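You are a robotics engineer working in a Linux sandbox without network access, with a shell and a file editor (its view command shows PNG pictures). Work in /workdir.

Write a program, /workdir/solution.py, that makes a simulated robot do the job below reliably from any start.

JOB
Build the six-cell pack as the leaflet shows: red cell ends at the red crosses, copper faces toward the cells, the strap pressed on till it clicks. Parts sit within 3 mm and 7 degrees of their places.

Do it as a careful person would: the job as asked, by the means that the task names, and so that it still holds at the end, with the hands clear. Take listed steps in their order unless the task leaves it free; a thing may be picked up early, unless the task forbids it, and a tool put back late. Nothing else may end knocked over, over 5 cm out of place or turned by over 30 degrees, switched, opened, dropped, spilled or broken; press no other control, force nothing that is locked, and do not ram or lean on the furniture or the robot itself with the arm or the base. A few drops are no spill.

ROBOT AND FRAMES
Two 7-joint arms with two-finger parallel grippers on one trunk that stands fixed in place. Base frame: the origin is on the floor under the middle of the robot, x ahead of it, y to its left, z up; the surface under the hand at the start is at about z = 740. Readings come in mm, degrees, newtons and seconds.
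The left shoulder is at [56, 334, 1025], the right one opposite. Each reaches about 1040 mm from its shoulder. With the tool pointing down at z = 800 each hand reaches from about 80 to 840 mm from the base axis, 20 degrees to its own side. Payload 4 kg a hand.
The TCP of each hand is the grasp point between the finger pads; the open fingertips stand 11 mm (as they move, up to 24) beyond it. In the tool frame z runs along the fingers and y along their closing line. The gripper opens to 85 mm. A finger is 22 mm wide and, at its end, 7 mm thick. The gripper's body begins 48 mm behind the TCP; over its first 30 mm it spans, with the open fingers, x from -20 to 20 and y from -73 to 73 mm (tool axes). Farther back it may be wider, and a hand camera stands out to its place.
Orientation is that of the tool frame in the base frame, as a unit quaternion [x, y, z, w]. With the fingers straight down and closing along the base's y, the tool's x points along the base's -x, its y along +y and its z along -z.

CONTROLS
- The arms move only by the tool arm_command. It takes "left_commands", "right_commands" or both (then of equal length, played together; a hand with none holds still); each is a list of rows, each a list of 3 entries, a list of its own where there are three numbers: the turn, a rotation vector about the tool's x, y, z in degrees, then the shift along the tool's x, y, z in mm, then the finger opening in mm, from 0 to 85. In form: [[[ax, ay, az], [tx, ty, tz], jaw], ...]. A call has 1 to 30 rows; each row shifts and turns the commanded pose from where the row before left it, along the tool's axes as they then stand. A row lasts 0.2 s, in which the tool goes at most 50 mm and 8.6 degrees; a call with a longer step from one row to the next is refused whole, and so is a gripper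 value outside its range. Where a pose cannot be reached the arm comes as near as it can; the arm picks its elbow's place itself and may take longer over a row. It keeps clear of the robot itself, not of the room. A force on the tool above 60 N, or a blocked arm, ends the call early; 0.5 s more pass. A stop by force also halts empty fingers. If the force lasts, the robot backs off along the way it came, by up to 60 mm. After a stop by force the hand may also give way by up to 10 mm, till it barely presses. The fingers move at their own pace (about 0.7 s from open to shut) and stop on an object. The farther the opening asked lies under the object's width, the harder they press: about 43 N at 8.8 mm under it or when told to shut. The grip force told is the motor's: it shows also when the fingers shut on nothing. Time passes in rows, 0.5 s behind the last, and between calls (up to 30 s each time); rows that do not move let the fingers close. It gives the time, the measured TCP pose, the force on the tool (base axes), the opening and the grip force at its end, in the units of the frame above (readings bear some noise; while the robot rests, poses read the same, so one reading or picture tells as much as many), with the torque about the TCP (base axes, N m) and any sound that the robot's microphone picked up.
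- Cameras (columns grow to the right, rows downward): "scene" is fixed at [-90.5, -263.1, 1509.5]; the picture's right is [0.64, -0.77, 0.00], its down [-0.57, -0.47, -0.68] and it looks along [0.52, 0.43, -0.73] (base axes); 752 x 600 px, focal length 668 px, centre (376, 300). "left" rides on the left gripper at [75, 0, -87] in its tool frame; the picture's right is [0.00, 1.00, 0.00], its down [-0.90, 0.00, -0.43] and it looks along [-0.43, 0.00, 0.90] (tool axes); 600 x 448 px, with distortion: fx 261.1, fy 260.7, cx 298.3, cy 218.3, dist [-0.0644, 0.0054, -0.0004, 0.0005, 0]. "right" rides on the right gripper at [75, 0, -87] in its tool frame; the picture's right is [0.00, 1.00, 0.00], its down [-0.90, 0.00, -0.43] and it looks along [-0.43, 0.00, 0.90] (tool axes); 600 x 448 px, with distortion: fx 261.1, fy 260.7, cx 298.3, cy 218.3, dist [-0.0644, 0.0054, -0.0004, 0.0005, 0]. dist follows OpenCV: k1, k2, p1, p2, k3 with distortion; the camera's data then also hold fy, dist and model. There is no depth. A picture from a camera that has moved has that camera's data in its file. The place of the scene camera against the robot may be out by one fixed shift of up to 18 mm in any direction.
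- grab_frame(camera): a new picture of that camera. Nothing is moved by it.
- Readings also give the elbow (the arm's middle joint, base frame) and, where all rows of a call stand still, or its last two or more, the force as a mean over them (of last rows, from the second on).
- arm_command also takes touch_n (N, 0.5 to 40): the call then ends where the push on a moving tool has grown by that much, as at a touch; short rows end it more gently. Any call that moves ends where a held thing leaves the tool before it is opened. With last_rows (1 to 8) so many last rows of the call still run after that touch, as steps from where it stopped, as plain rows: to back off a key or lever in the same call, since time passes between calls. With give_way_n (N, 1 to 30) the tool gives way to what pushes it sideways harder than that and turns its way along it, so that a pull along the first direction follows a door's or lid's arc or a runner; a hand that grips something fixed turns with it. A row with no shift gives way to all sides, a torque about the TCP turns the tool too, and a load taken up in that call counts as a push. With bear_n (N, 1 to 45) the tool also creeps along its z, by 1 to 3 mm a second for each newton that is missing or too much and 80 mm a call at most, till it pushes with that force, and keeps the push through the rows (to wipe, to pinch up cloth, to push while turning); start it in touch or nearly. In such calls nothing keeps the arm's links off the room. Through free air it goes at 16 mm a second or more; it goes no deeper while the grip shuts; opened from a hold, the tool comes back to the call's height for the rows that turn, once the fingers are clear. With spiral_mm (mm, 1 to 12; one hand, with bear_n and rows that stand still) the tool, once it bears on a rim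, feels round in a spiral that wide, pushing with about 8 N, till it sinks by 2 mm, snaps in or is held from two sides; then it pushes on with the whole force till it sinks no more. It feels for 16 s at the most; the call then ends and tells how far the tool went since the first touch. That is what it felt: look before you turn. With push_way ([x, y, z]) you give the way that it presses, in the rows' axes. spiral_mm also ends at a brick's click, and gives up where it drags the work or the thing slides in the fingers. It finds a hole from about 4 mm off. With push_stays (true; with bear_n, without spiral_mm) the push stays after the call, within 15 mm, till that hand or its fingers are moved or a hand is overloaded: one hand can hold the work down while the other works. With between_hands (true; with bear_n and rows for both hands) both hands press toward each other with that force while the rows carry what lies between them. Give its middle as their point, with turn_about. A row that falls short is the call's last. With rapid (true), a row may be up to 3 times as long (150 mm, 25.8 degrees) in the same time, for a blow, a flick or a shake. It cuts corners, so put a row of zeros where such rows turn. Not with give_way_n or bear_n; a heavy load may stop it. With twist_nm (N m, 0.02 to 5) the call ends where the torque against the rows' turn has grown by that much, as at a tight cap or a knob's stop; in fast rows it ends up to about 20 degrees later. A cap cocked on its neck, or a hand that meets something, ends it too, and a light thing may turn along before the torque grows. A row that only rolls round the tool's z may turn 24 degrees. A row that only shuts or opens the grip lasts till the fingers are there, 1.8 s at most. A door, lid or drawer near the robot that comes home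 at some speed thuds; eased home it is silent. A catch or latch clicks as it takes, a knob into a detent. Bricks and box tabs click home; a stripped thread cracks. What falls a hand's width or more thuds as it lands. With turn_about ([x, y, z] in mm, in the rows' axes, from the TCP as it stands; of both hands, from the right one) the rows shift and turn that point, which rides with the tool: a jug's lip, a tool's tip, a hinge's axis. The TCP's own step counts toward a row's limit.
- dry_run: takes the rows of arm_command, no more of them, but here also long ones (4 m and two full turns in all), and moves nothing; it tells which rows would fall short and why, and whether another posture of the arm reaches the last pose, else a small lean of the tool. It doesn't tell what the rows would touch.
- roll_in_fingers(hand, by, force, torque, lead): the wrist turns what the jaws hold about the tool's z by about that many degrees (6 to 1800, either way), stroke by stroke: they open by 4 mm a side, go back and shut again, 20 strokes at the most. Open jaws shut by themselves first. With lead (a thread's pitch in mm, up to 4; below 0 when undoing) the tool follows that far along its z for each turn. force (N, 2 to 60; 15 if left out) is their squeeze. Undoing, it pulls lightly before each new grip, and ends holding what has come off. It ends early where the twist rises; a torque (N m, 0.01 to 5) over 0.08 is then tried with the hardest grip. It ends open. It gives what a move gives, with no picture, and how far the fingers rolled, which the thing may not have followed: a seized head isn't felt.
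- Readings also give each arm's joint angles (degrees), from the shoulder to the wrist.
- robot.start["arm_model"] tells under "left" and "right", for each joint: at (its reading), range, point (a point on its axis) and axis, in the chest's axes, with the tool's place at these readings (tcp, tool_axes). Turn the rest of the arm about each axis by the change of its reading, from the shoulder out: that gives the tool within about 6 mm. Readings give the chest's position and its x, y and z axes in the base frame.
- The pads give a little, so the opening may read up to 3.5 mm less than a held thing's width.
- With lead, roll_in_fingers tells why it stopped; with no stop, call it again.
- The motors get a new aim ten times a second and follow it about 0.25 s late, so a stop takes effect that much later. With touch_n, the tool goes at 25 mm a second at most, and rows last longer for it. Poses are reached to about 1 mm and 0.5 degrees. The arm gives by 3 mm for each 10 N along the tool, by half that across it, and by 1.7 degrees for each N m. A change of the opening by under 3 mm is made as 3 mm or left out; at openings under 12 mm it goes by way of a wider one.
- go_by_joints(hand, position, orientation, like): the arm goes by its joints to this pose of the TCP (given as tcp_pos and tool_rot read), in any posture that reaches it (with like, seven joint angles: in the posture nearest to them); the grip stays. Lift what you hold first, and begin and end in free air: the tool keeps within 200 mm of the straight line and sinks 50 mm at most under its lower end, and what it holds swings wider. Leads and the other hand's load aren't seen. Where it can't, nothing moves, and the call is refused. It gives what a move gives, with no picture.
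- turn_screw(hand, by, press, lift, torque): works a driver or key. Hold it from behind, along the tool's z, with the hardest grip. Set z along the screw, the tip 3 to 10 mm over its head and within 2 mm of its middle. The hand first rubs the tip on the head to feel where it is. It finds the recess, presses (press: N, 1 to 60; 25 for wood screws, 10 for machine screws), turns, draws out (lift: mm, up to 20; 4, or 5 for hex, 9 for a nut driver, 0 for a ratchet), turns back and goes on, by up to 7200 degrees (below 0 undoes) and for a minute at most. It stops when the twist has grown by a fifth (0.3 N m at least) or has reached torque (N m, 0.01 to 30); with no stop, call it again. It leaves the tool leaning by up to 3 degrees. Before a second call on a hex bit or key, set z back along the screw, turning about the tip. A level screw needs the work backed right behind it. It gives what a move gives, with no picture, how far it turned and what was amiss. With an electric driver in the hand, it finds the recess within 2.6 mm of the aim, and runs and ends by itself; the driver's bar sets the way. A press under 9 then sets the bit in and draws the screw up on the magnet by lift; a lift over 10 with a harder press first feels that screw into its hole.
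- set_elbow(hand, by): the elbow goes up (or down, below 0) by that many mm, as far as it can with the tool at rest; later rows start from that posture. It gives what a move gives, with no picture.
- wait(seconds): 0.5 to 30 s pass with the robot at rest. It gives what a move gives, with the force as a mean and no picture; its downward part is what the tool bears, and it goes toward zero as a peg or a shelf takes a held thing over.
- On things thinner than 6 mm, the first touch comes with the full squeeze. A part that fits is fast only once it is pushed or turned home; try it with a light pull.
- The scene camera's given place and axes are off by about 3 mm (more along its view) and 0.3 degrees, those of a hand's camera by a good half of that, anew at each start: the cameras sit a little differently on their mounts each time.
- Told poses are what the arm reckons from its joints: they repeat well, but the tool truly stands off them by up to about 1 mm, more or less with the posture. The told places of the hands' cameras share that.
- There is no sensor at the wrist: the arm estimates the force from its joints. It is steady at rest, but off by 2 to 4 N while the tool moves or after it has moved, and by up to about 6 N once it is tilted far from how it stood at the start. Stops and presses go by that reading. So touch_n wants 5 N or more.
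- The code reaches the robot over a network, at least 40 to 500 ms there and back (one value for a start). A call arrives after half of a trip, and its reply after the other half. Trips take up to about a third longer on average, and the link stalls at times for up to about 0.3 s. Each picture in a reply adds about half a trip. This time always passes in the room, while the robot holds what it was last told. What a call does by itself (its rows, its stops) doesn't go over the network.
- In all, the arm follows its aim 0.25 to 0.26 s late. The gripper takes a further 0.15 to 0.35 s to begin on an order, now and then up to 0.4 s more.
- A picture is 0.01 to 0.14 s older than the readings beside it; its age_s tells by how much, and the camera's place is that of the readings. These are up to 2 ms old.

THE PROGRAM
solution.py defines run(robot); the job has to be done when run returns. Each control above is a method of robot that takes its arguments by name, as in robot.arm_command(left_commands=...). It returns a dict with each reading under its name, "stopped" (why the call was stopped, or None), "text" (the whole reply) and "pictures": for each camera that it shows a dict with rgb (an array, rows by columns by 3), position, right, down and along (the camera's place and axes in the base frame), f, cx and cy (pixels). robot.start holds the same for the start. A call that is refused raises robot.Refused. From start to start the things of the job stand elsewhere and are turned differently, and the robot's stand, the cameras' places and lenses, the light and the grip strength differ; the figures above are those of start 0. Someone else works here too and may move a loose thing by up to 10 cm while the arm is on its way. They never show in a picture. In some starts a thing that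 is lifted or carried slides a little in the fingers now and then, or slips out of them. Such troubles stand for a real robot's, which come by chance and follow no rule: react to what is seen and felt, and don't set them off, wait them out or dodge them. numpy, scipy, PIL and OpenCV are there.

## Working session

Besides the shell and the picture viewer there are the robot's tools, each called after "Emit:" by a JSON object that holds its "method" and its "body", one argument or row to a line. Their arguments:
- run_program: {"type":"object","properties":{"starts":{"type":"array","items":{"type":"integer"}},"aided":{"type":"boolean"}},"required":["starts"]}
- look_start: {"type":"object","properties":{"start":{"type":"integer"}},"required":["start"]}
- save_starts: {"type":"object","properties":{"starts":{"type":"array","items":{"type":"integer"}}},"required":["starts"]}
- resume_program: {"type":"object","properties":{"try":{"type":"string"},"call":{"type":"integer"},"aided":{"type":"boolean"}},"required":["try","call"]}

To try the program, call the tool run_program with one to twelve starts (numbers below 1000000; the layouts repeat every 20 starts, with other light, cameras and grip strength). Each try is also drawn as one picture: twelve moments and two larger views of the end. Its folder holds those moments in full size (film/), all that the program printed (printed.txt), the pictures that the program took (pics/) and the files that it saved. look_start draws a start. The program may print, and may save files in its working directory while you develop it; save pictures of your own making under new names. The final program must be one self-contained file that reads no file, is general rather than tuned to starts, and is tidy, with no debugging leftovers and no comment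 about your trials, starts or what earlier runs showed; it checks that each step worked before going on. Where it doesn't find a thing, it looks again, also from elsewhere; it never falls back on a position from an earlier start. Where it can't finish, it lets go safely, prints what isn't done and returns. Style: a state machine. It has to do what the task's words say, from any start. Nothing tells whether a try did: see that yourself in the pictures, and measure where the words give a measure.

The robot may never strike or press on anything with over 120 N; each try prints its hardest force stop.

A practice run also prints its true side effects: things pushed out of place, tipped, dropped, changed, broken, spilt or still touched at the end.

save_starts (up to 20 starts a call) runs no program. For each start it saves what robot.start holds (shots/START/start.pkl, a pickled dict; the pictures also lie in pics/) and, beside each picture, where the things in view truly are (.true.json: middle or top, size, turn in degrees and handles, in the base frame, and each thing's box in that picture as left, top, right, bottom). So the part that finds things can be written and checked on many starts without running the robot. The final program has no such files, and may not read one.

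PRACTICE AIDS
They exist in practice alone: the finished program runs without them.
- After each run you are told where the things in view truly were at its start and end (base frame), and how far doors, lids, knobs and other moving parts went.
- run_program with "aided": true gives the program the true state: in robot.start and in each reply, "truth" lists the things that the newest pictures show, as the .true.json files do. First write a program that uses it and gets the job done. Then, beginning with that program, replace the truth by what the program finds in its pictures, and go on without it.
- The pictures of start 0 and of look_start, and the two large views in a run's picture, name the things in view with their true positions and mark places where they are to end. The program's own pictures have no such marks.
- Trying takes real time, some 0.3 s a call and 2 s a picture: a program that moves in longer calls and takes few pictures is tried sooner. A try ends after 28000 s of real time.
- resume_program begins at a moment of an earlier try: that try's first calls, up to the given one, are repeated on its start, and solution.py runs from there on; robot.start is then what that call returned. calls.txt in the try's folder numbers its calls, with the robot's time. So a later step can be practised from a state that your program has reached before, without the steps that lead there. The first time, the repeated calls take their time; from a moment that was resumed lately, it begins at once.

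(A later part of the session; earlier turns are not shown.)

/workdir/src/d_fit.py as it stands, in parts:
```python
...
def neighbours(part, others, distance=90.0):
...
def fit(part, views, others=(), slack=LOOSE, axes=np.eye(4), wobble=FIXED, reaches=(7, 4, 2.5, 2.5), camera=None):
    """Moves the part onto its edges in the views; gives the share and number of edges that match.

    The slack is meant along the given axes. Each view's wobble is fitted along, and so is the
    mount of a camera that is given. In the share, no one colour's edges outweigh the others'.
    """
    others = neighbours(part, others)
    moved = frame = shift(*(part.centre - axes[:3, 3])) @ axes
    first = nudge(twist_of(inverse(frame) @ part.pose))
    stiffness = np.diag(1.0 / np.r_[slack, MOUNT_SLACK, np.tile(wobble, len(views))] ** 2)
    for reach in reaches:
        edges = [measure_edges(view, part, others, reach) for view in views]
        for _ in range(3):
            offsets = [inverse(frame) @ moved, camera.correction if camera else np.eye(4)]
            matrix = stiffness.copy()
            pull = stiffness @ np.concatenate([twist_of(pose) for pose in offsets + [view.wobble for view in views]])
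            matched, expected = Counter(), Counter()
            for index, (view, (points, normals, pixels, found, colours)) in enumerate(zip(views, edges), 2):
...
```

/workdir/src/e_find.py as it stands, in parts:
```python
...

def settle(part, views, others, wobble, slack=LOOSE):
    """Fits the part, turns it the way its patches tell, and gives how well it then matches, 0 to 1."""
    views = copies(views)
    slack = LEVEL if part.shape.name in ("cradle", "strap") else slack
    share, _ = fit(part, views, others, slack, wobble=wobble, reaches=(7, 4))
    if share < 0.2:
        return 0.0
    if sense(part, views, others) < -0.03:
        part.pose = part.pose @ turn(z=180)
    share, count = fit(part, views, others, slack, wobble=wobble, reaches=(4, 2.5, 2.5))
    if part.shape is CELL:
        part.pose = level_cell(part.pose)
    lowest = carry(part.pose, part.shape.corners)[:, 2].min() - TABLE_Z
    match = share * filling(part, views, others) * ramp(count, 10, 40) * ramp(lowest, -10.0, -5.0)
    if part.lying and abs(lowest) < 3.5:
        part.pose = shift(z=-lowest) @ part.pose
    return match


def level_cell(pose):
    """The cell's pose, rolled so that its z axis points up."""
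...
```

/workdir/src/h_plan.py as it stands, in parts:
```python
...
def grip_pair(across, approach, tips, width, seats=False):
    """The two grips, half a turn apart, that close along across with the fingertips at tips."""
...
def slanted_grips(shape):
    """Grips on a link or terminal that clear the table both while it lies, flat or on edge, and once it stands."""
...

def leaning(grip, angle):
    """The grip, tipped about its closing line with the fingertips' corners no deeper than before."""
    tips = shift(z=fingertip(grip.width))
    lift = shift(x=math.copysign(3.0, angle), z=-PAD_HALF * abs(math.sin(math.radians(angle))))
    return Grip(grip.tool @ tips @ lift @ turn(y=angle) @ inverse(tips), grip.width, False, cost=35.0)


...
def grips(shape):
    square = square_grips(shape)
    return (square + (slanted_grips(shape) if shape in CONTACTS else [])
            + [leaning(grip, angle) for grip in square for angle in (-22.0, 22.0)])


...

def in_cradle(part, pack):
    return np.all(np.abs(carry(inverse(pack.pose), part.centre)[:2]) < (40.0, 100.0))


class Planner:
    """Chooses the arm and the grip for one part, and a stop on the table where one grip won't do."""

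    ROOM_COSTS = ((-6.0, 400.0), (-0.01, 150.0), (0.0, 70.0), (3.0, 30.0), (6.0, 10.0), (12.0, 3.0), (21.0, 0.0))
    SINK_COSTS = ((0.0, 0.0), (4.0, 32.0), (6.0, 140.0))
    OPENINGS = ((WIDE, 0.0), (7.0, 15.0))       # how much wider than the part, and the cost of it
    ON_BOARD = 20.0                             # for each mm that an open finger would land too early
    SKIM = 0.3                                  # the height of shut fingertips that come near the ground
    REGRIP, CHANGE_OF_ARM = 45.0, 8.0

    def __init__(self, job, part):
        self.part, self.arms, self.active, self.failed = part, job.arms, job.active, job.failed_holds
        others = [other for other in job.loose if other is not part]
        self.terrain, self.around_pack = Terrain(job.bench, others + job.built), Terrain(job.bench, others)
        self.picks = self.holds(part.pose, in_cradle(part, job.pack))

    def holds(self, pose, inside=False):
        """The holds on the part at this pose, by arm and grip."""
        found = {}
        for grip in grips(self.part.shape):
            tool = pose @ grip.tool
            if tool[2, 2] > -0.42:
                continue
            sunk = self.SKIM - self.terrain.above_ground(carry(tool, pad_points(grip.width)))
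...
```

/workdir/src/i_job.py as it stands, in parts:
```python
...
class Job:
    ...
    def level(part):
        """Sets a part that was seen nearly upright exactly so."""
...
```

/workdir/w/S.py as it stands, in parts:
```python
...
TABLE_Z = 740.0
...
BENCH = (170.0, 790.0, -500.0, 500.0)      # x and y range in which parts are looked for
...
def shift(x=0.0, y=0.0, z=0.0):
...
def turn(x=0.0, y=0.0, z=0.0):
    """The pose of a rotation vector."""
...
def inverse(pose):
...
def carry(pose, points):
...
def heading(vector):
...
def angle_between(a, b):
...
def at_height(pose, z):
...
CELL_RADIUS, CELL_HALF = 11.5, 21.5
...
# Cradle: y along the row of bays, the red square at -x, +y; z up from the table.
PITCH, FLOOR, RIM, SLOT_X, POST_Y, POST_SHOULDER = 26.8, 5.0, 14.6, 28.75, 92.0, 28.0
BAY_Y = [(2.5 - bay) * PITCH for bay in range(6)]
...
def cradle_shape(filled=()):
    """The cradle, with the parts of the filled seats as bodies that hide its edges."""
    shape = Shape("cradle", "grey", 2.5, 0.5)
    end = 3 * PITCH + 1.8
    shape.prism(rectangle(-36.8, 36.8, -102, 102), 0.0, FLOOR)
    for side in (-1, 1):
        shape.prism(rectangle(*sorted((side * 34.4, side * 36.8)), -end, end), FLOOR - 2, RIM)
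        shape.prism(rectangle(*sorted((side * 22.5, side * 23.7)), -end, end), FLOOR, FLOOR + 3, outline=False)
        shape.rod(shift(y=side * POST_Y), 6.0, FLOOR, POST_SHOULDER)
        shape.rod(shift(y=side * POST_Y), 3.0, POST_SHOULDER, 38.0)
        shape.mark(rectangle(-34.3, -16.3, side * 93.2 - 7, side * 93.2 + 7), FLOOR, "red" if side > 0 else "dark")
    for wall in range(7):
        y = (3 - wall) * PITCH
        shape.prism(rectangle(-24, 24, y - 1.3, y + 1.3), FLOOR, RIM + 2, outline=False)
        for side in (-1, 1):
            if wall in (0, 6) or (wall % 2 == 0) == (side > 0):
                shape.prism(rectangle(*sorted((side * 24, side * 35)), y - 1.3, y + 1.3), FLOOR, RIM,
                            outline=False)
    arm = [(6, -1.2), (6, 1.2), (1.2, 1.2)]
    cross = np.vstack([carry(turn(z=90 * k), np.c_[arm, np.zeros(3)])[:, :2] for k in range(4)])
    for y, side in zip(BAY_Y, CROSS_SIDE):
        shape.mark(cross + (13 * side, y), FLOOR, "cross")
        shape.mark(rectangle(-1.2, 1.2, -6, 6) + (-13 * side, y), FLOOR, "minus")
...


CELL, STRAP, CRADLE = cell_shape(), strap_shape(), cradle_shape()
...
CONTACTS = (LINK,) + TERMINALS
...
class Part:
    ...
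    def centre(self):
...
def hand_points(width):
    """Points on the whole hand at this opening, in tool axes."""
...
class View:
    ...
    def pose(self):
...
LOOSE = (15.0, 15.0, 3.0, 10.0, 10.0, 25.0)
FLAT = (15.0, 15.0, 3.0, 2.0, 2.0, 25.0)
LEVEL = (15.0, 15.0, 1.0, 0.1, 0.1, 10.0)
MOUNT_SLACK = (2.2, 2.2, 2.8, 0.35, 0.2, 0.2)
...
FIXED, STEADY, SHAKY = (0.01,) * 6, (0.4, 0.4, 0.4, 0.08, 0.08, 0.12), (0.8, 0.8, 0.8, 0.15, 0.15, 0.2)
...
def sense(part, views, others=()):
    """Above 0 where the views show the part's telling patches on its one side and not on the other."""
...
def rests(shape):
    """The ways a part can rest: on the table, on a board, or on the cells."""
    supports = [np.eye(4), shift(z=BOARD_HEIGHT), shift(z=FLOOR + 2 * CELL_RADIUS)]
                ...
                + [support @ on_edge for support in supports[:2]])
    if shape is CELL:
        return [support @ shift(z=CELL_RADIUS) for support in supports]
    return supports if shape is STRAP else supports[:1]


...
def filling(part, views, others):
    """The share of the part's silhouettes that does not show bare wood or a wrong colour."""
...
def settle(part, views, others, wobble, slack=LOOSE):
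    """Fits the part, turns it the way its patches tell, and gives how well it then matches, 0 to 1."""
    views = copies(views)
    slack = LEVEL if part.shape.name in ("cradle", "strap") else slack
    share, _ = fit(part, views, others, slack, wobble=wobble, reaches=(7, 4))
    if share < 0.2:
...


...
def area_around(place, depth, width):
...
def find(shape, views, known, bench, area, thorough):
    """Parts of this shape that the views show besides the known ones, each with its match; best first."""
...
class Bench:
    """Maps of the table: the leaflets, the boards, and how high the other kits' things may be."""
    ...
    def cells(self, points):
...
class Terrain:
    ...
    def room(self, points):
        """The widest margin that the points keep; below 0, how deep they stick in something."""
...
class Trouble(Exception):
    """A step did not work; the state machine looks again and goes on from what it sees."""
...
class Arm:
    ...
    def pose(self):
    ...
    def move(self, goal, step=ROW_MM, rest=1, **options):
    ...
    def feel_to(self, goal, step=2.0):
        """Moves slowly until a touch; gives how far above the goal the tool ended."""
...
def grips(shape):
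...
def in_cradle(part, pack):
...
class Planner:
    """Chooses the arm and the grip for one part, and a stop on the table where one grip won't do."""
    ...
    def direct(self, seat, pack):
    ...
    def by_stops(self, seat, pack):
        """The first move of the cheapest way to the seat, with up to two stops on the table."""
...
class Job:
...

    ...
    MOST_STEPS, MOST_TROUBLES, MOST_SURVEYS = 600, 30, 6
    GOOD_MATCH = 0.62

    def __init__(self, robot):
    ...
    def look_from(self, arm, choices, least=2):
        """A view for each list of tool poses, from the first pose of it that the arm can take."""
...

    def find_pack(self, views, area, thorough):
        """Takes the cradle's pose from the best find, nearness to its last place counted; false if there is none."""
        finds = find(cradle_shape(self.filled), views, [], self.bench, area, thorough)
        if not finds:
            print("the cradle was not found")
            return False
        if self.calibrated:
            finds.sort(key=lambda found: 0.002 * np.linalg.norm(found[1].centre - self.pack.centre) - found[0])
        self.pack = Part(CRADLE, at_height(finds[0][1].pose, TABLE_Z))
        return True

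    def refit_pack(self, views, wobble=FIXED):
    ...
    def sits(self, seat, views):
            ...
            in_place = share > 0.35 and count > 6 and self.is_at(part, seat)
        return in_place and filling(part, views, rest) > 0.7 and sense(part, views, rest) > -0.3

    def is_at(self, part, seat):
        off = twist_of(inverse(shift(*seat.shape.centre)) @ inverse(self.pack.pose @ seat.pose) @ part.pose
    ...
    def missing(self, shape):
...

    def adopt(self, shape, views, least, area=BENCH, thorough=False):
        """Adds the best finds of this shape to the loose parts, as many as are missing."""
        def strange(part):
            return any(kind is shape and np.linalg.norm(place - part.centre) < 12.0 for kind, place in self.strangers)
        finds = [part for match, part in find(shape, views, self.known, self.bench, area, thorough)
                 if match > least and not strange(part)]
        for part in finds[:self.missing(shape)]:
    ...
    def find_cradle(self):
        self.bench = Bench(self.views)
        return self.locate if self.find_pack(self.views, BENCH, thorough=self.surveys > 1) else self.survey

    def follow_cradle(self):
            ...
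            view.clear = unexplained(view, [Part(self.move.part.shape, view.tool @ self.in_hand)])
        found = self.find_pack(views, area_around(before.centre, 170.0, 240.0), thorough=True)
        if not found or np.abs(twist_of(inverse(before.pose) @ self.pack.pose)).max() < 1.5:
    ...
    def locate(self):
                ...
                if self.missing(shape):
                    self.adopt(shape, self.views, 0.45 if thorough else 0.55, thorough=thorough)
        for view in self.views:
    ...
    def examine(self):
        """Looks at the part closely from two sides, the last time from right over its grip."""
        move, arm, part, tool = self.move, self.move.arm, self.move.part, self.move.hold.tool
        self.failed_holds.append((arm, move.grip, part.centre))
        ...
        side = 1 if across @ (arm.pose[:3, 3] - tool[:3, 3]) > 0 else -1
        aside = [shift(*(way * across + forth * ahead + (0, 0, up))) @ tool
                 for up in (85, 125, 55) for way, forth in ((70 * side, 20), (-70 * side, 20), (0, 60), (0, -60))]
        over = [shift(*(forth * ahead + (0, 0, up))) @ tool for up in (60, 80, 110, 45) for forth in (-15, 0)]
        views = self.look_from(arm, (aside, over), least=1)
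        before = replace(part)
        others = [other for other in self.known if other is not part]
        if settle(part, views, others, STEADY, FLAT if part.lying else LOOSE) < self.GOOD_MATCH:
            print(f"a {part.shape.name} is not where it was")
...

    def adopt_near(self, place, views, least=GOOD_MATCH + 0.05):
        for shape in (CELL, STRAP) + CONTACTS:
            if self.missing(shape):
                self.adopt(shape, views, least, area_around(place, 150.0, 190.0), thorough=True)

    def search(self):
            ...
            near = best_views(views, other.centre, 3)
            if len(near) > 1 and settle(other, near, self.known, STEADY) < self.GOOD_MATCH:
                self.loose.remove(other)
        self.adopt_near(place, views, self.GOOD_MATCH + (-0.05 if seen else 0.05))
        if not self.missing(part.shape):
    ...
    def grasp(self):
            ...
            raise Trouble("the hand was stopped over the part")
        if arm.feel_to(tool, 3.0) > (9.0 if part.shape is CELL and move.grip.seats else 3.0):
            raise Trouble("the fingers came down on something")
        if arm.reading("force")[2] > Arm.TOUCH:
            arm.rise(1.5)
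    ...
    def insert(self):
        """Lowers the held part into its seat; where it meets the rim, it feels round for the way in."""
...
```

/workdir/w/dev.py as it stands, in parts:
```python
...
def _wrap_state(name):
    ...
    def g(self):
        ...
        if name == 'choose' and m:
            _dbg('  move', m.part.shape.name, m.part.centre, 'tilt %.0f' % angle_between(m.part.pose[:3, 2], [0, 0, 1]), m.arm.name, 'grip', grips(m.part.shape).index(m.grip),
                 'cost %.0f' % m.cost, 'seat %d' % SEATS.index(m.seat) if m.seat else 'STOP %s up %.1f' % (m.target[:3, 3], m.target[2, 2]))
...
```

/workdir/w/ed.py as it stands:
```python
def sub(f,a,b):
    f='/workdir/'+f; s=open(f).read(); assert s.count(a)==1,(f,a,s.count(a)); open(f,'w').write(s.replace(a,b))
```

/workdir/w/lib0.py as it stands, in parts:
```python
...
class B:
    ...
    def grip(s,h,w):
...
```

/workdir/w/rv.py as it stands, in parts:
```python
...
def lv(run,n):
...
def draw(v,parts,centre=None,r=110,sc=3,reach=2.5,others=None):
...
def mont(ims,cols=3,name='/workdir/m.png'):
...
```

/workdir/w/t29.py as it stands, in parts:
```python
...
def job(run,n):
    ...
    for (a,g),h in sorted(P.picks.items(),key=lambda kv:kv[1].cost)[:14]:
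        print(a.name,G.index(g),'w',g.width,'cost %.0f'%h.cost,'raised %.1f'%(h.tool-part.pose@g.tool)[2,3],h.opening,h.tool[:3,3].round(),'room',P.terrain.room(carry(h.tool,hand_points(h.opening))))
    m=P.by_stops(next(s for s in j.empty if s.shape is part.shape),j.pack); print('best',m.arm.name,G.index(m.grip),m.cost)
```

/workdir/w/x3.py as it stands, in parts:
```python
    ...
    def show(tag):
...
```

```bash
cd /workdir/w; python - <<'E'
from ed import sub
sub('src/i_job.py', '''    def find_pack(self, views, area, thorough):
        """Takes the cradle's pose from the best find, nearness to its last place counted; false if there is none."""
        finds = find(cradle_shape(self.filled), views, [], self.bench, area, thorough)
        if not finds:
            print("the cradle was not found")
            return False
        if self.calibrated:
            finds.sort(key=lambda found: 0.002 * np.linalg.norm(found[1].centre - self.pack.centre) - found[0])
        self.pack = Part(CRADLE, at_height(finds[0][1].pose, TABLE_Z))
        return True
''', '''    def find_pack(self, views, area):
        """Takes the cradle's pose from the best find, nearness to its last place counted; false if there is none."""
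        def merit(found):
            match, part = found
            return match - (0.002 * np.linalg.norm(part.centre - self.pack.centre) if self.calibrated else 0.0)

        shape = cradle_shape(self.filled)
        finds = [found for thorough in (False, True) for found in find(shape, views, [], self.bench, area, thorough)]
        if not finds:
            print("the cradle was not found")
            return False
        self.pack = Part(CRADLE, at_height(max(finds, key=merit)[1].pose, TABLE_Z))
        return True
''')
sub('src/i_job.py', "self.find_pack(self.views, BENCH, thorough=self.surveys > 1)", "self.find_pack(self.views, BENCH)")
sub('src/i_job.py', "area_around(before.centre, 170.0, 240.0), thorough=True)", "area_around(before.centre, 170.0, 240.0))")
sub('src/i_job.py', "    GOOD_MATCH = 0.62\n", "")
sub('src/i_job.py', '''    def adopt(self, shape, views, least, area=BENCH, thorough=False):
        """Adds the best finds of this shape to the loose parts, as many as are missing."""
''', '''    def good_match(self, part):
        """How well a part has to match its pictures; of a cell or strap among the pack's parts few edges show."""
        return 0.45 if part.shape in (CELL, STRAP) and in_cradle(part, self.pack) else 0.62

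    def adopt(self, shape, views, margin, area=BENCH, thorough=False):
        """Adds the finds of this shape that beat a good match by the margin to the loose parts, as many as miss."""
''')
sub('src/i_job.py', "if match > least and not strange(part)]", "if match > self.good_match(part) + margin and not strange(part)]")
sub('src/i_job.py', "0.45 if thorough else 0.55, thorough=thorough)", "-0.17 if thorough else -0.07, thorough=thorough)")
sub('src/i_job.py', "FLAT if part.lying else LOOSE) < self.GOOD_MATCH:", "FLAT if part.lying else LOOSE) < self.good_match(before):")
sub('src/i_job.py', "    def adopt_near(self, place, views, least=GOOD_MATCH + 0.05):", "    def adopt_near(self, place, views, margin=0.05):")
sub('src/i_job.py', "self.adopt(shape, views, least, area_around", "self.adopt(shape, views, margin, area_around")
sub('src/i_job.py', "settle(other, near, self.known, STEADY) < self.GOOD_MATCH:", "settle(other, near, self.known, STEADY) < self.good_match(other):")
sub('src/i_job.py', "self.GOOD_MATCH + (-0.05 if seen else 0.05))", "-0.05 if seen else 0.05)")
sub('src/i_job.py', '''        """Looks at the part closely from two sides, the last time from right over its grip."""
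''', '''        """Looks at the part closely from two sides, in the cradle from three; the last time from over its grip."""
        def poses(heights, *places):
            return [shift(*(way * across + forth * ahead + (0, 0, up))) @ tool for up in heights for way, forth in places]

''')
sub('src/i_job.py', '''        aside = [shift(*(way * across + forth * ahead + (0, 0, up))) @ tool
                 for up in (85, 125, 55) for way, forth in ((70 * side, 20), (-70 * side, 20), (0, 60), (0, -60))]
        over = [shift(*(forth * ahead + (0, 0, up))) @ tool for up in (60, 80, 110, 45) for forth in (-15, 0)]
        views = self.look_from(arm, (aside, over), least=1)
''', '''        choices = [poses((85, 125, 55), (70 * side, 20), (-70 * side, 20), (0, 60), (0, -60)),
                   poses((60, 80, 110, 45), (0, -15), (0, 0))]
        if in_cradle(part, self.pack):
            choices.insert(1, poses((65, 100), (0, 85), (0, -85)))
        views = self.look_from(arm, choices, least=1)
''')
sub('src/i_job.py', "sense(part, views, rest) > -0.3\n\n    def is_at", "sense(part, views, rest) > (0.4 if seat.shape is CELL else -0.3)\n\n    def is_at")
sub('src/i_job.py', "        return in_place and filling(part, views, rest) > 0.7 and sense(part, views, rest) > (0.4 if seat.shape is CELL else -0.3)", "        least = 0.4 if seat.shape is CELL else -0.3\n        return in_place and filling(part, views, rest) > 0.7 and sense(part, views, rest) > least")
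sub('src/i_job.py', '''        if arm.feel_to(tool, 3.0) > (9.0 if part.shape is CELL and move.grip.seats else 3.0):
            raise Trouble("the fingers came down on something")
''', '''        early = arm.feel_to(tool, 3.0)
        if early > (7.0 if move.grip.seats and in_cradle(part, self.pack) else 3.0):
            raise Trouble("the fingers came down on something")
        if early > 3.0 and part.shape is not CELL:      # they rest on its shoulders: it lies higher than it seemed
            part.pose = shift(z=early) @ part.pose
''')
sub('src/e_find.py', '''    if shape is CELL:
        return [support @ shift(z=CELL_RADIUS) for support in supports]
''', '''    if shape is CELL:
        return [support @ shift(z=CELL_RADIUS) for support in supports + [shift(z=WALL_TOP)]]
''')
sub('src/e_find.py', '"""The ways a part can rest: on the table, on a board, or on the cells."""', '"""The ways a part can rest: on the table, on a board, on the cells, or on the walls between the bays."""')
sub('src/b_shapes.py', "PITCH, FLOOR, RIM, SLOT_X, POST_Y, POST_SHOULDER = 26.8, 5.0, 14.6, 28.75, 92.0, 28.0", "PITCH, FLOOR, RIM, WALL_TOP, SLOT_X, POST_Y, POST_SHOULDER = 26.8, 5.0, 14.6, 16.6, 28.75, 92.0, 28.0")
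sub('src/b_shapes.py', "FLOOR, RIM + 2, outline=False)", "FLOOR, WALL_TOP, outline=False)")
sub('src/e_find.py', '''    slack = LEVEL if part.shape.name in ("cradle", "strap") else slack
''', '''    if part.shape.name in ("cradle", "strap"):
        slack = PROPPED if part.pose[2, 3] > TABLE_Z + RIM else LEVEL
''')
sub('src/d_fit.py', "LEVEL = (15.0", "PROPPED = (15.0, 15.0, 3.0, 4.0, 4.0, 10.0)\nLEVEL = (15.0")
E
cd ..; bash build.sh w/dev.py w/x7.py; python w/lint.py; cd w; cat > t34.py <<'E'
from rv import *
import S,sys
def go(run,ns,shape):
    vs=[lv(run,n) for n in ns]; v=vs[-1]; pack=Part(CRADLE,v.d['pack'])
    known=[pack]+[Part(s.shape,pack.pose@s.pose) for s in v.filled]+[p for p in v.loose if p.shape is not shape or not in_cradle(p,pack)]
    bench=Bench([lv(run,n) for n in range(1,15)])
    for m,p in find(shape,vs,known,bench,area_around(pack.centre,100,150),True):
        print(run,ns,'%.2f'%m,p.centre.round(1),'tilt %.1f yaw %.1f'%(angle_between(p.pose[:3,2],[0,0,1]),heading(p.pose[:3,0])))
        yield p,known
np.set_printoptions(suppress=True)
for run,ns,shape,ex in (('038_start902',(59,60,61),CELL,(104,105)),('038_start903',(54,55,56),CELL,(71,72)),('037_start911',(38,39,40),CELL,(55,56)),('038_start909',(110,111,112),STRAP,(113,114)),('038_start909',(115,116,117),STRAP,(118,119)),('038_start909',(120,121,122),STRAP,(123,124))):
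    for p,known in list(go(run,ns,shape))[:1]:
        m=settle(p,[lv(run,n) for n in ex],known,STEADY)
        print('     examine %.2f'%m,p.centre.round(1),'tilt %.1f yaw %.1f'%(angle_between(p.pose[:3,2],[0,0,1]),heading(p.pose[:3,0])))
E
python t34.py
```

```text
undefined {}
attr? {}
unused []
long [1753] lines 2056
038_start902 (59, 60, 61) 0.42 [509.4 -71.3 764.1] tilt 3.2 yaw 24.1
     examine 0.47 [509.2 -70.9 765. ] tilt 2.7 yaw 26.9
038_start903 (54, 55, 56) 0.53 [ 501.4 -176.5  758.7] tilt 0.1 yaw 0.1
     examine 0.61 [ 501.1 -176.1  759.2] tilt 7.7 yaw -3.5
037_start911 (38, 39, 40) 0.64 [493.2 -23.9 760.5] tilt 15.8 yaw 9.6
     examine 0.77 [491.8 -22.8 761.6] tilt 15.8 yaw 9.2
038_start909 (110, 111, 112) 0.81 [505.9 -52.1 781.8] tilt 10.7 yaw 77.0
     examine 0.85 [504.8 -51.6 782.1] tilt 20.1 yaw 76.9
038_start909 (115, 116, 117) 0.83 [506.2 -52.5 781.9] tilt 7.5 yaw 77.6
     examine 0.84 [505.5 -52.8 782.7] tilt 7.9 yaw 77.7
038_start909 (120, 121, 122) 0.85 [506.3 -52.4 781.5] tilt 7.7 yaw 77.6
     examine 0.82 [505.6 -52.8 782.3] tilt 7.0 yaw 76.9
```

```bash
cd /workdir/w; cat > t35.py <<'E'
from rv import *
run='038_start909'
vs=[lv(run,n) for n in (110,111,112)]; v=vs[-1]; pack=Part(CRADLE,v.d['pack'])
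known=[pack]+[Part(s.shape,pack.pose@s.pose) for s in v.filled]
bench=Bench([lv(run,n) for n in range(1,15)])
m,p=find(STRAP,vs,known,bench,area_around(pack.centre,100,150),True)[0]
ims=[draw(w,[p],p.centre,126,2,others=known) for w in vs+[lv(run,113),lv(run,114),lv(run,123)]]
mont(ims,3)
E
python t35.py
```

```text
(no output)
```

View /workdir/m.png

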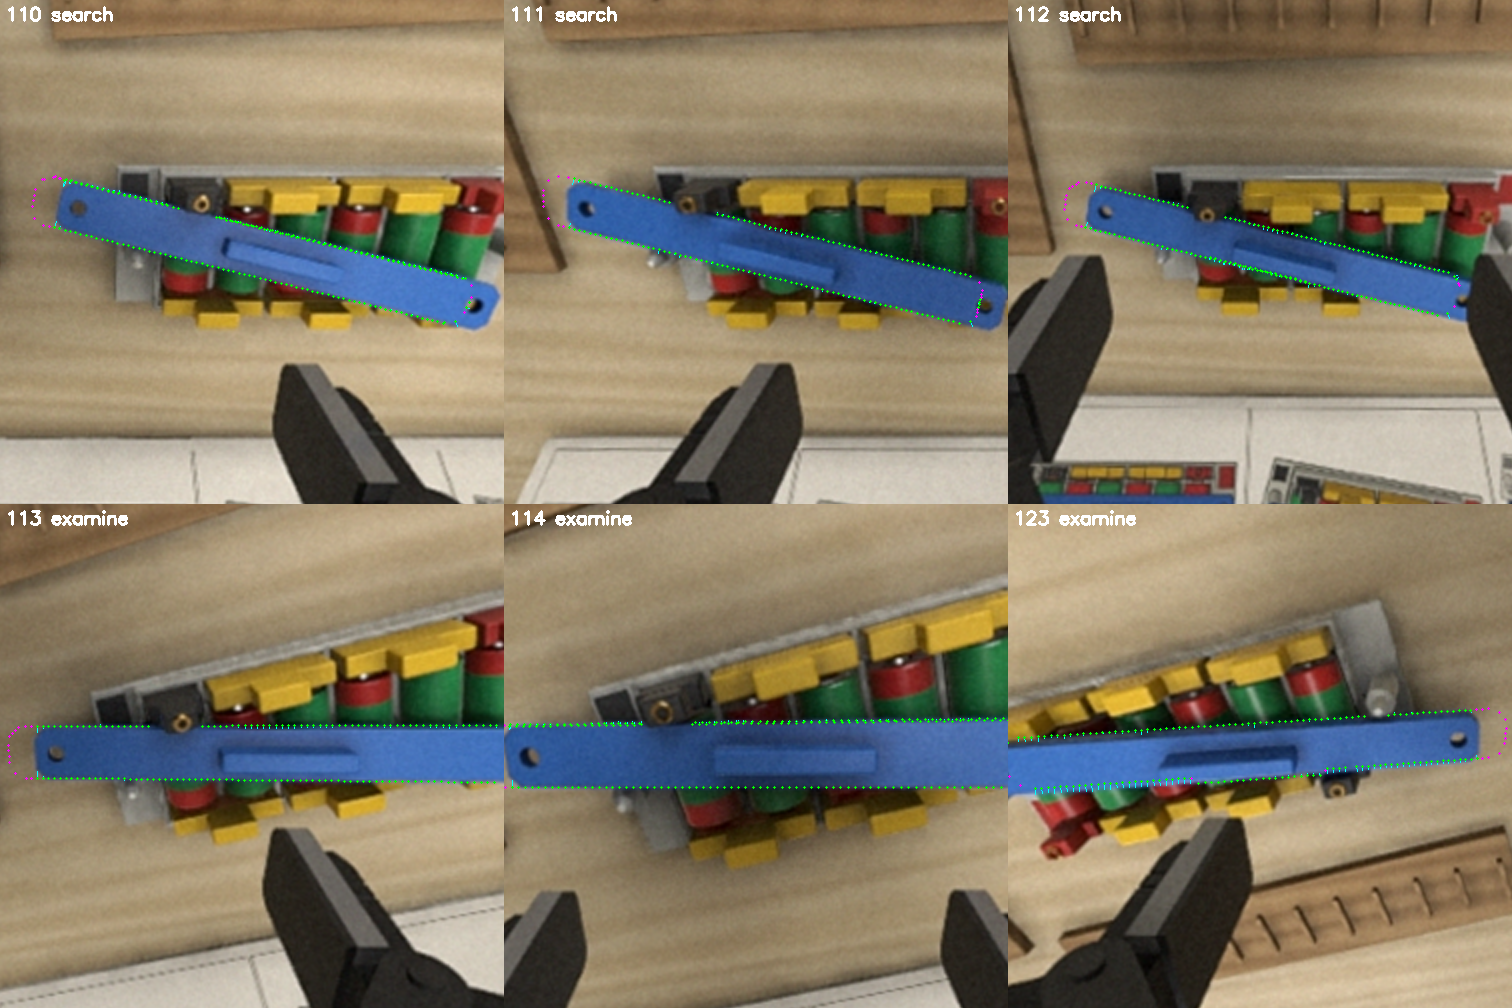

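```bash
cd /workdir/w; python - <<'E'
from ed import sub
sub('src/h_plan.py', '''def in_cradle(part, pack):
    return np.all(np.abs(carry(inverse(pack.pose), part.centre)[:2]) < (40.0, 100.0))


''', '')
sub('src/e_find.py', '''def settle(part, views, others, wobble, slack=LOOSE):
''', '''def in_cradle(part, pack):
    return np.all(np.abs(carry(inverse(pack.pose), part.centre)[:2]) < (40.0, 100.0))


def alternatives(part, others):
    """Poses from which a fit may end differently: a strap farther along, a cell in the cradle propped on one end."""
    if part.shape is STRAP:
        return [part.pose @ shift(x=along) for along in (10, -10)]
    if part.shape is CELL and any(other.shape is CRADLE and in_cradle(part, other) for other in others):
        return [level_cell(part.pose) @ turn(y=pitch) for pitch in (28, -28)]
    return []


def settle(part, views, others, wobble, slack=LOOSE):
    """Fits the part from its pose and from the alternatives; gives how well the best matches, 0 to 1."""
    trials = [Part(part.shape, pose) for pose in alternatives(part, others)]
    match = refine(part, views, others, wobble, slack)
    others = [other for other in others if other is not part]
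    for trial in trials:
        better = refine(trial, views, others, wobble, slack)
        if better > match + 0.03:
            match, part.pose = better, trial.pose
    return match


def refine(part, views, others, wobble, slack):
''')
sub('src/e_find.py', '''    trials = [Part(part.shape, pose) for pose in alternatives(part, others)]
    match = refine(part, views, others, wobble, slack)
    others = [other for other in others if other is not part]
''', '''    others = neighbours(part, others)
    trials = [Part(part.shape, pose) for pose in alternatives(part, others)]
    match = refine(part, views, others, wobble, slack)
''')
sub('src/h_plan.py', '''def leaning(grip, angle):''', '''def end_grips():
    """Shallow grips across either end of a cell, for one that is propped up among other things."""
    found = []
    for end, angle in itertools.product((1, -1), np.radians([0.0, 35.0])):
        approach = np.array([-end * math.sin(angle), 0, -math.cos(angle)])
        found += grip_pair((0, 1, 0), approach, (end * 10.0, 0, 0) + 3.0 * approach, 2 * CELL_RADIUS)
    return [replace(grip, cost=40.0) for grip in found]


def leaning(grip, angle):''')
sub('src/h_plan.py', '''    return (square + (slanted_grips(shape) if shape in CONTACTS else [])
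            + [leaning(grip, angle) for grip in square for angle in (-22.0, 22.0)])
''', '''    special = slanted_grips(shape) if shape in CONTACTS else end_grips() if shape is CELL else []
    return square + special + [leaning(grip, angle) for grip in square for angle in (-22.0, 22.0)]
''')
sub('src/h_plan.py', "        self.picks = self.holds(part.pose, in_cradle(part, job.pack))\n", "        propped = part.shape is CELL and part.pose[2, 2] < 0.97\n        self.picks = self.holds(part.pose, in_cradle(part, job.pack) and not propped)\n")
sub('src/d_fit.py', "PROPPED = (15.0, 15.0, 3.0, 4.0, 4.0, 10.0)", "PROPPED = (15.0, 15.0, 3.0, 1.5, 1.5, 10.0)")
sub('src/i_job.py', '''            return [shift(*(way * across + forth * ahead + (0, 0, up))) @ tool for up in heights for way, forth in places]
''', '''            return [shift(*(way * across + forth * ahead), ) @ tool
                    for up in heights for way, forth in places]
'''.replace("(way * across + forth * ahead), )", "(way * across + forth * ahead + (0, 0, up)))"))
E
cd ..; bash build.sh w/dev.py w/x7.py; python w/lint.py; cd w; python t34.py; grep -n "opening = move.grip.width" ../src/i_job.py
```

```text
undefined {}
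attr? {}
unused []
long [] lines 2088
038_start902 (59, 60, 61) 0.76 [507.1 -69.3 767.5] tilt 42.5 yaw 44.5
     examine 0.77 [508.9 -70.4 766.6] tilt 35.7 yaw 40.6
038_start903 (54, 55, 56) 0.59 [ 503.1 -176.7  755.9] tilt 6.7 yaw 1.7
     examine 0.57 [ 502.  -177.3  756.9] tilt 1.1 yaw 1.0
037_start911 (38, 39, 40) 0.64 [493.2 -23.9 760.5] tilt 15.8 yaw 9.6
     examine 0.77 [491.8 -22.8 761.6] tilt 15.8 yaw 9.2
038_start909 (110, 111, 112) 0.95 [508.9 -40.8 783.5] tilt 6.7 yaw 76.9
     examine 0.97 [508.8 -40.4 784.3] tilt 6.6 yaw 76.8
038_start909 (115, 116, 117) 0.99 [508.1 -41.2 784.5] tilt 6.6 yaw 77.5
     examine 1.00 [508.  -41.  784.5] tilt 6.7 yaw 77.5
038_start909 (120, 121, 122) 0.99 [508.2 -40.9 784.3] tilt 6.6 yaw 77.4
     examine 0.96 [508.6 -41.  784.4] tilt 5.8 yaw 77.6
415:        opening = move.grip.width + 6.0 if in_cradle(part, self.pack) and part.shape is CELL else move.hold.opening
```

```bash
cd /workdir/w; python - <<'E'
from ed import sub
sub('src/i_job.py', '''        opening = move.grip.width + 6.0 if in_cradle(part, self.pack) and part.shape is CELL else move.hold.opening
''', '''        inside = move.grip.seats and in_cradle(part, self.pack)
        opening = move.grip.width + 6.0 if inside and part.shape is CELL else move.hold.opening
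''')
sub('src/i_job.py', "        if early > (7.0 if move.grip.seats and in_cradle(part, self.pack) else 3.0):", "        if early > (7.0 if inside else 3.0):")
E
cd ..; bash build.sh w/dev.py w/x7.py; python w/lint.py; cd w; cat > t36.py <<'E'
from t29 import *
import time
np.set_printoptions(suppress=True,precision=1)
for run,n in (('038_start902',105),('038_start903',72),('037_start911',56),('038_start909',114)):
    j,vs=job(run,n); v=vs[-1]
    part=min(j.loose,key=lambda p:np.linalg.norm(p.centre-v.part.centre))
    print(run,'%.2f'%settle(part,vs[-2:],j.known,STEADY),part.centre,'tilt %.0f'%angle_between(part.pose[:3,2],[0,0,1]))
    j.level(part); t=time.time()
    P=Planner(j,part); G=grips(part.shape)
    for (a,g),h in sorted(P.picks.items(),key=lambda kv:kv[1].cost)[:6]:
        print('  ',a.name,G.index(g),'w',g.width,'cost %.0f'%h.cost,h.opening,h.tool[:3,3].round(),'lean %.0f'%angle_between(h.tool[:3,2],[0,0,-1]),'room',P.terrain.room(carry(h.tool,hand_points(h.opening))))
    seat=next(s for s in j.empty if s.shape is part.shape)
    for m in (P.direct(seat,j.pack),P.by_stops(seat,j.pack)):
        print('  best',m and (m.arm.name,G.index(m.grip),round(m.cost)),'%.1fs'%(time.time()-t))
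E
python t36.py
```

```text
undefined {}
attr? {}
unused []
long [] lines 2089
038_start902 0.74 [508.7 -70.4 767. ] tilt 37
   right 7 w 23.0 cost 110 38.0 [514. -66. 794.] lean 2 room 3.0
   left 6 w 23.0 cost 113 38.0 [514. -66. 794.] lean 2 room 3.0
   left 7 w 23.0 cost 113 38.0 [514. -66. 794.] lean 2 room 3.0
   right 6 w 23.0 cost 133 38.0 [514. -66. 794.] lean 2 room 3.0
   left 4 w 23.0 cost 365 38.0 [505. -73. 790.] lean 37 room -2.8427622264597403
   left 5 w 23.0 cost 365 38.0 [505. -73. 790.] lean 37 room -2.8427622264597403
  best None 1.3s
  best ('left', 7, 222) 1.3s
038_start903 0.66 [ 501.2 -176.   759.8] tilt 13
   right 0 w 43.0 cost 1 58.0 [ 505. -176.  777.] lean 13 room -6.797856663665698
   right 1 w 43.0 cost 1 58.0 [ 505. -176.  777.] lean 13 room -6.797856663665698
   right 12 w 43.0 cost 219 58.0 [ 506. -171.  779.] lean 26 room -0.11684642161253578
   right 15 w 43.0 cost 219 58.0 [ 506. -171.  779.] lean 26 room -0.11684642161253578
   left 12 w 43.0 cost 232 58.0 [ 506. -171.  779.] lean 26 room -0.11684642161253578
   left 15 w 43.0 cost 232 58.0 [ 506. -171.  779.] lean 26 room -0.11684642161253578
  best ('right', 0, 1) 1.3s
  best ('right', 0, 1) 1.3s
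037_start911 0.77 [491.8 -22.8 761.7] tilt 16
   left 10 w 23.0 cost 308 38.0 [476. -25. 784.] lean 19 room -2.5376381682906413
   left 11 w 23.0 cost 308 38.0 [476. -25. 784.] lean 19 room -2.5376381682906413
  best None 1.2s
  best ('left', 11, 411) 1.2s
038_start909 0.87 [508.6 -50.1 780.2] tilt 4
   right 0 w 52.0 cost 0 67.0 [509. -50. 799.] lean 0 room 0.0
   right 1 w 52.0 cost 0 67.0 [509. -50. 799.] lean 0 room 0.0
   left 1 w 52.0 cost 1 67.0 [509. -50. 799.] lean 0 room 0.0
   left 0 w 52.0 cost 5 67.0 [509. -50. 799.] lean 0 room 0.0
   right 2 w 8.0 cost 25 15.0 [509. -50. 802.] lean 0 room 6.0
   right 3 w 8.0 cost 25 15.0 [509. -50. 802.] lean 0 room 6.0
  best ('right', 0, 0) 0.6s
  best ('right', 0, 0) 0.6s
```

```bash
cd /workdir/w; python - <<'E'
from ed import sub
sub('src/h_plan.py', "part.pose[2, 2] < 0.97\n", "part.pose[2, 2] < 0.9\n")
E
cd ..; bash build.sh w/dev.py w/x7.py; cd w; cat > t37.py <<'E'
from t29 import *
np.set_printoptions(suppress=True,precision=1)
for run,n in (('038_start909',114),('038_start909',124)):
    j,vs=job(run,n); v=vs[-1]
    part=min(j.loose,key=lambda p:np.linalg.norm(p.centre-v.part.centre))
    for pose in [part.pose]+alternatives(part,j.known):
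        t=Part(STRAP,pose); print('%.2f'%refine(t,vs[-2:],j.built,STEADY,LOOSE),t.centre)
E
python t37.py
```

```text
0.87 [508.6 -50.1 780.2]
0.89 [513.4 -41.6 774.5]
0.83 [507.7 -52.7 780.5]
0.83 [505.3 -50.4 780.1]
0.95 [508.9 -40.8 784.4]
0.80 [504.  -56.2 779.5]
```

```bash
cd /workdir/w; python - <<'E'
from ed import sub
sub('src/e_find.py', "        if better > match + 0.03:", "        if better > match + 0.02:")
E
cd ..; bash build.sh w/dev.py w/x7.py; python w/lint.py
```

```text
undefined {}
attr? {}
unused []
long [] lines 2089
```

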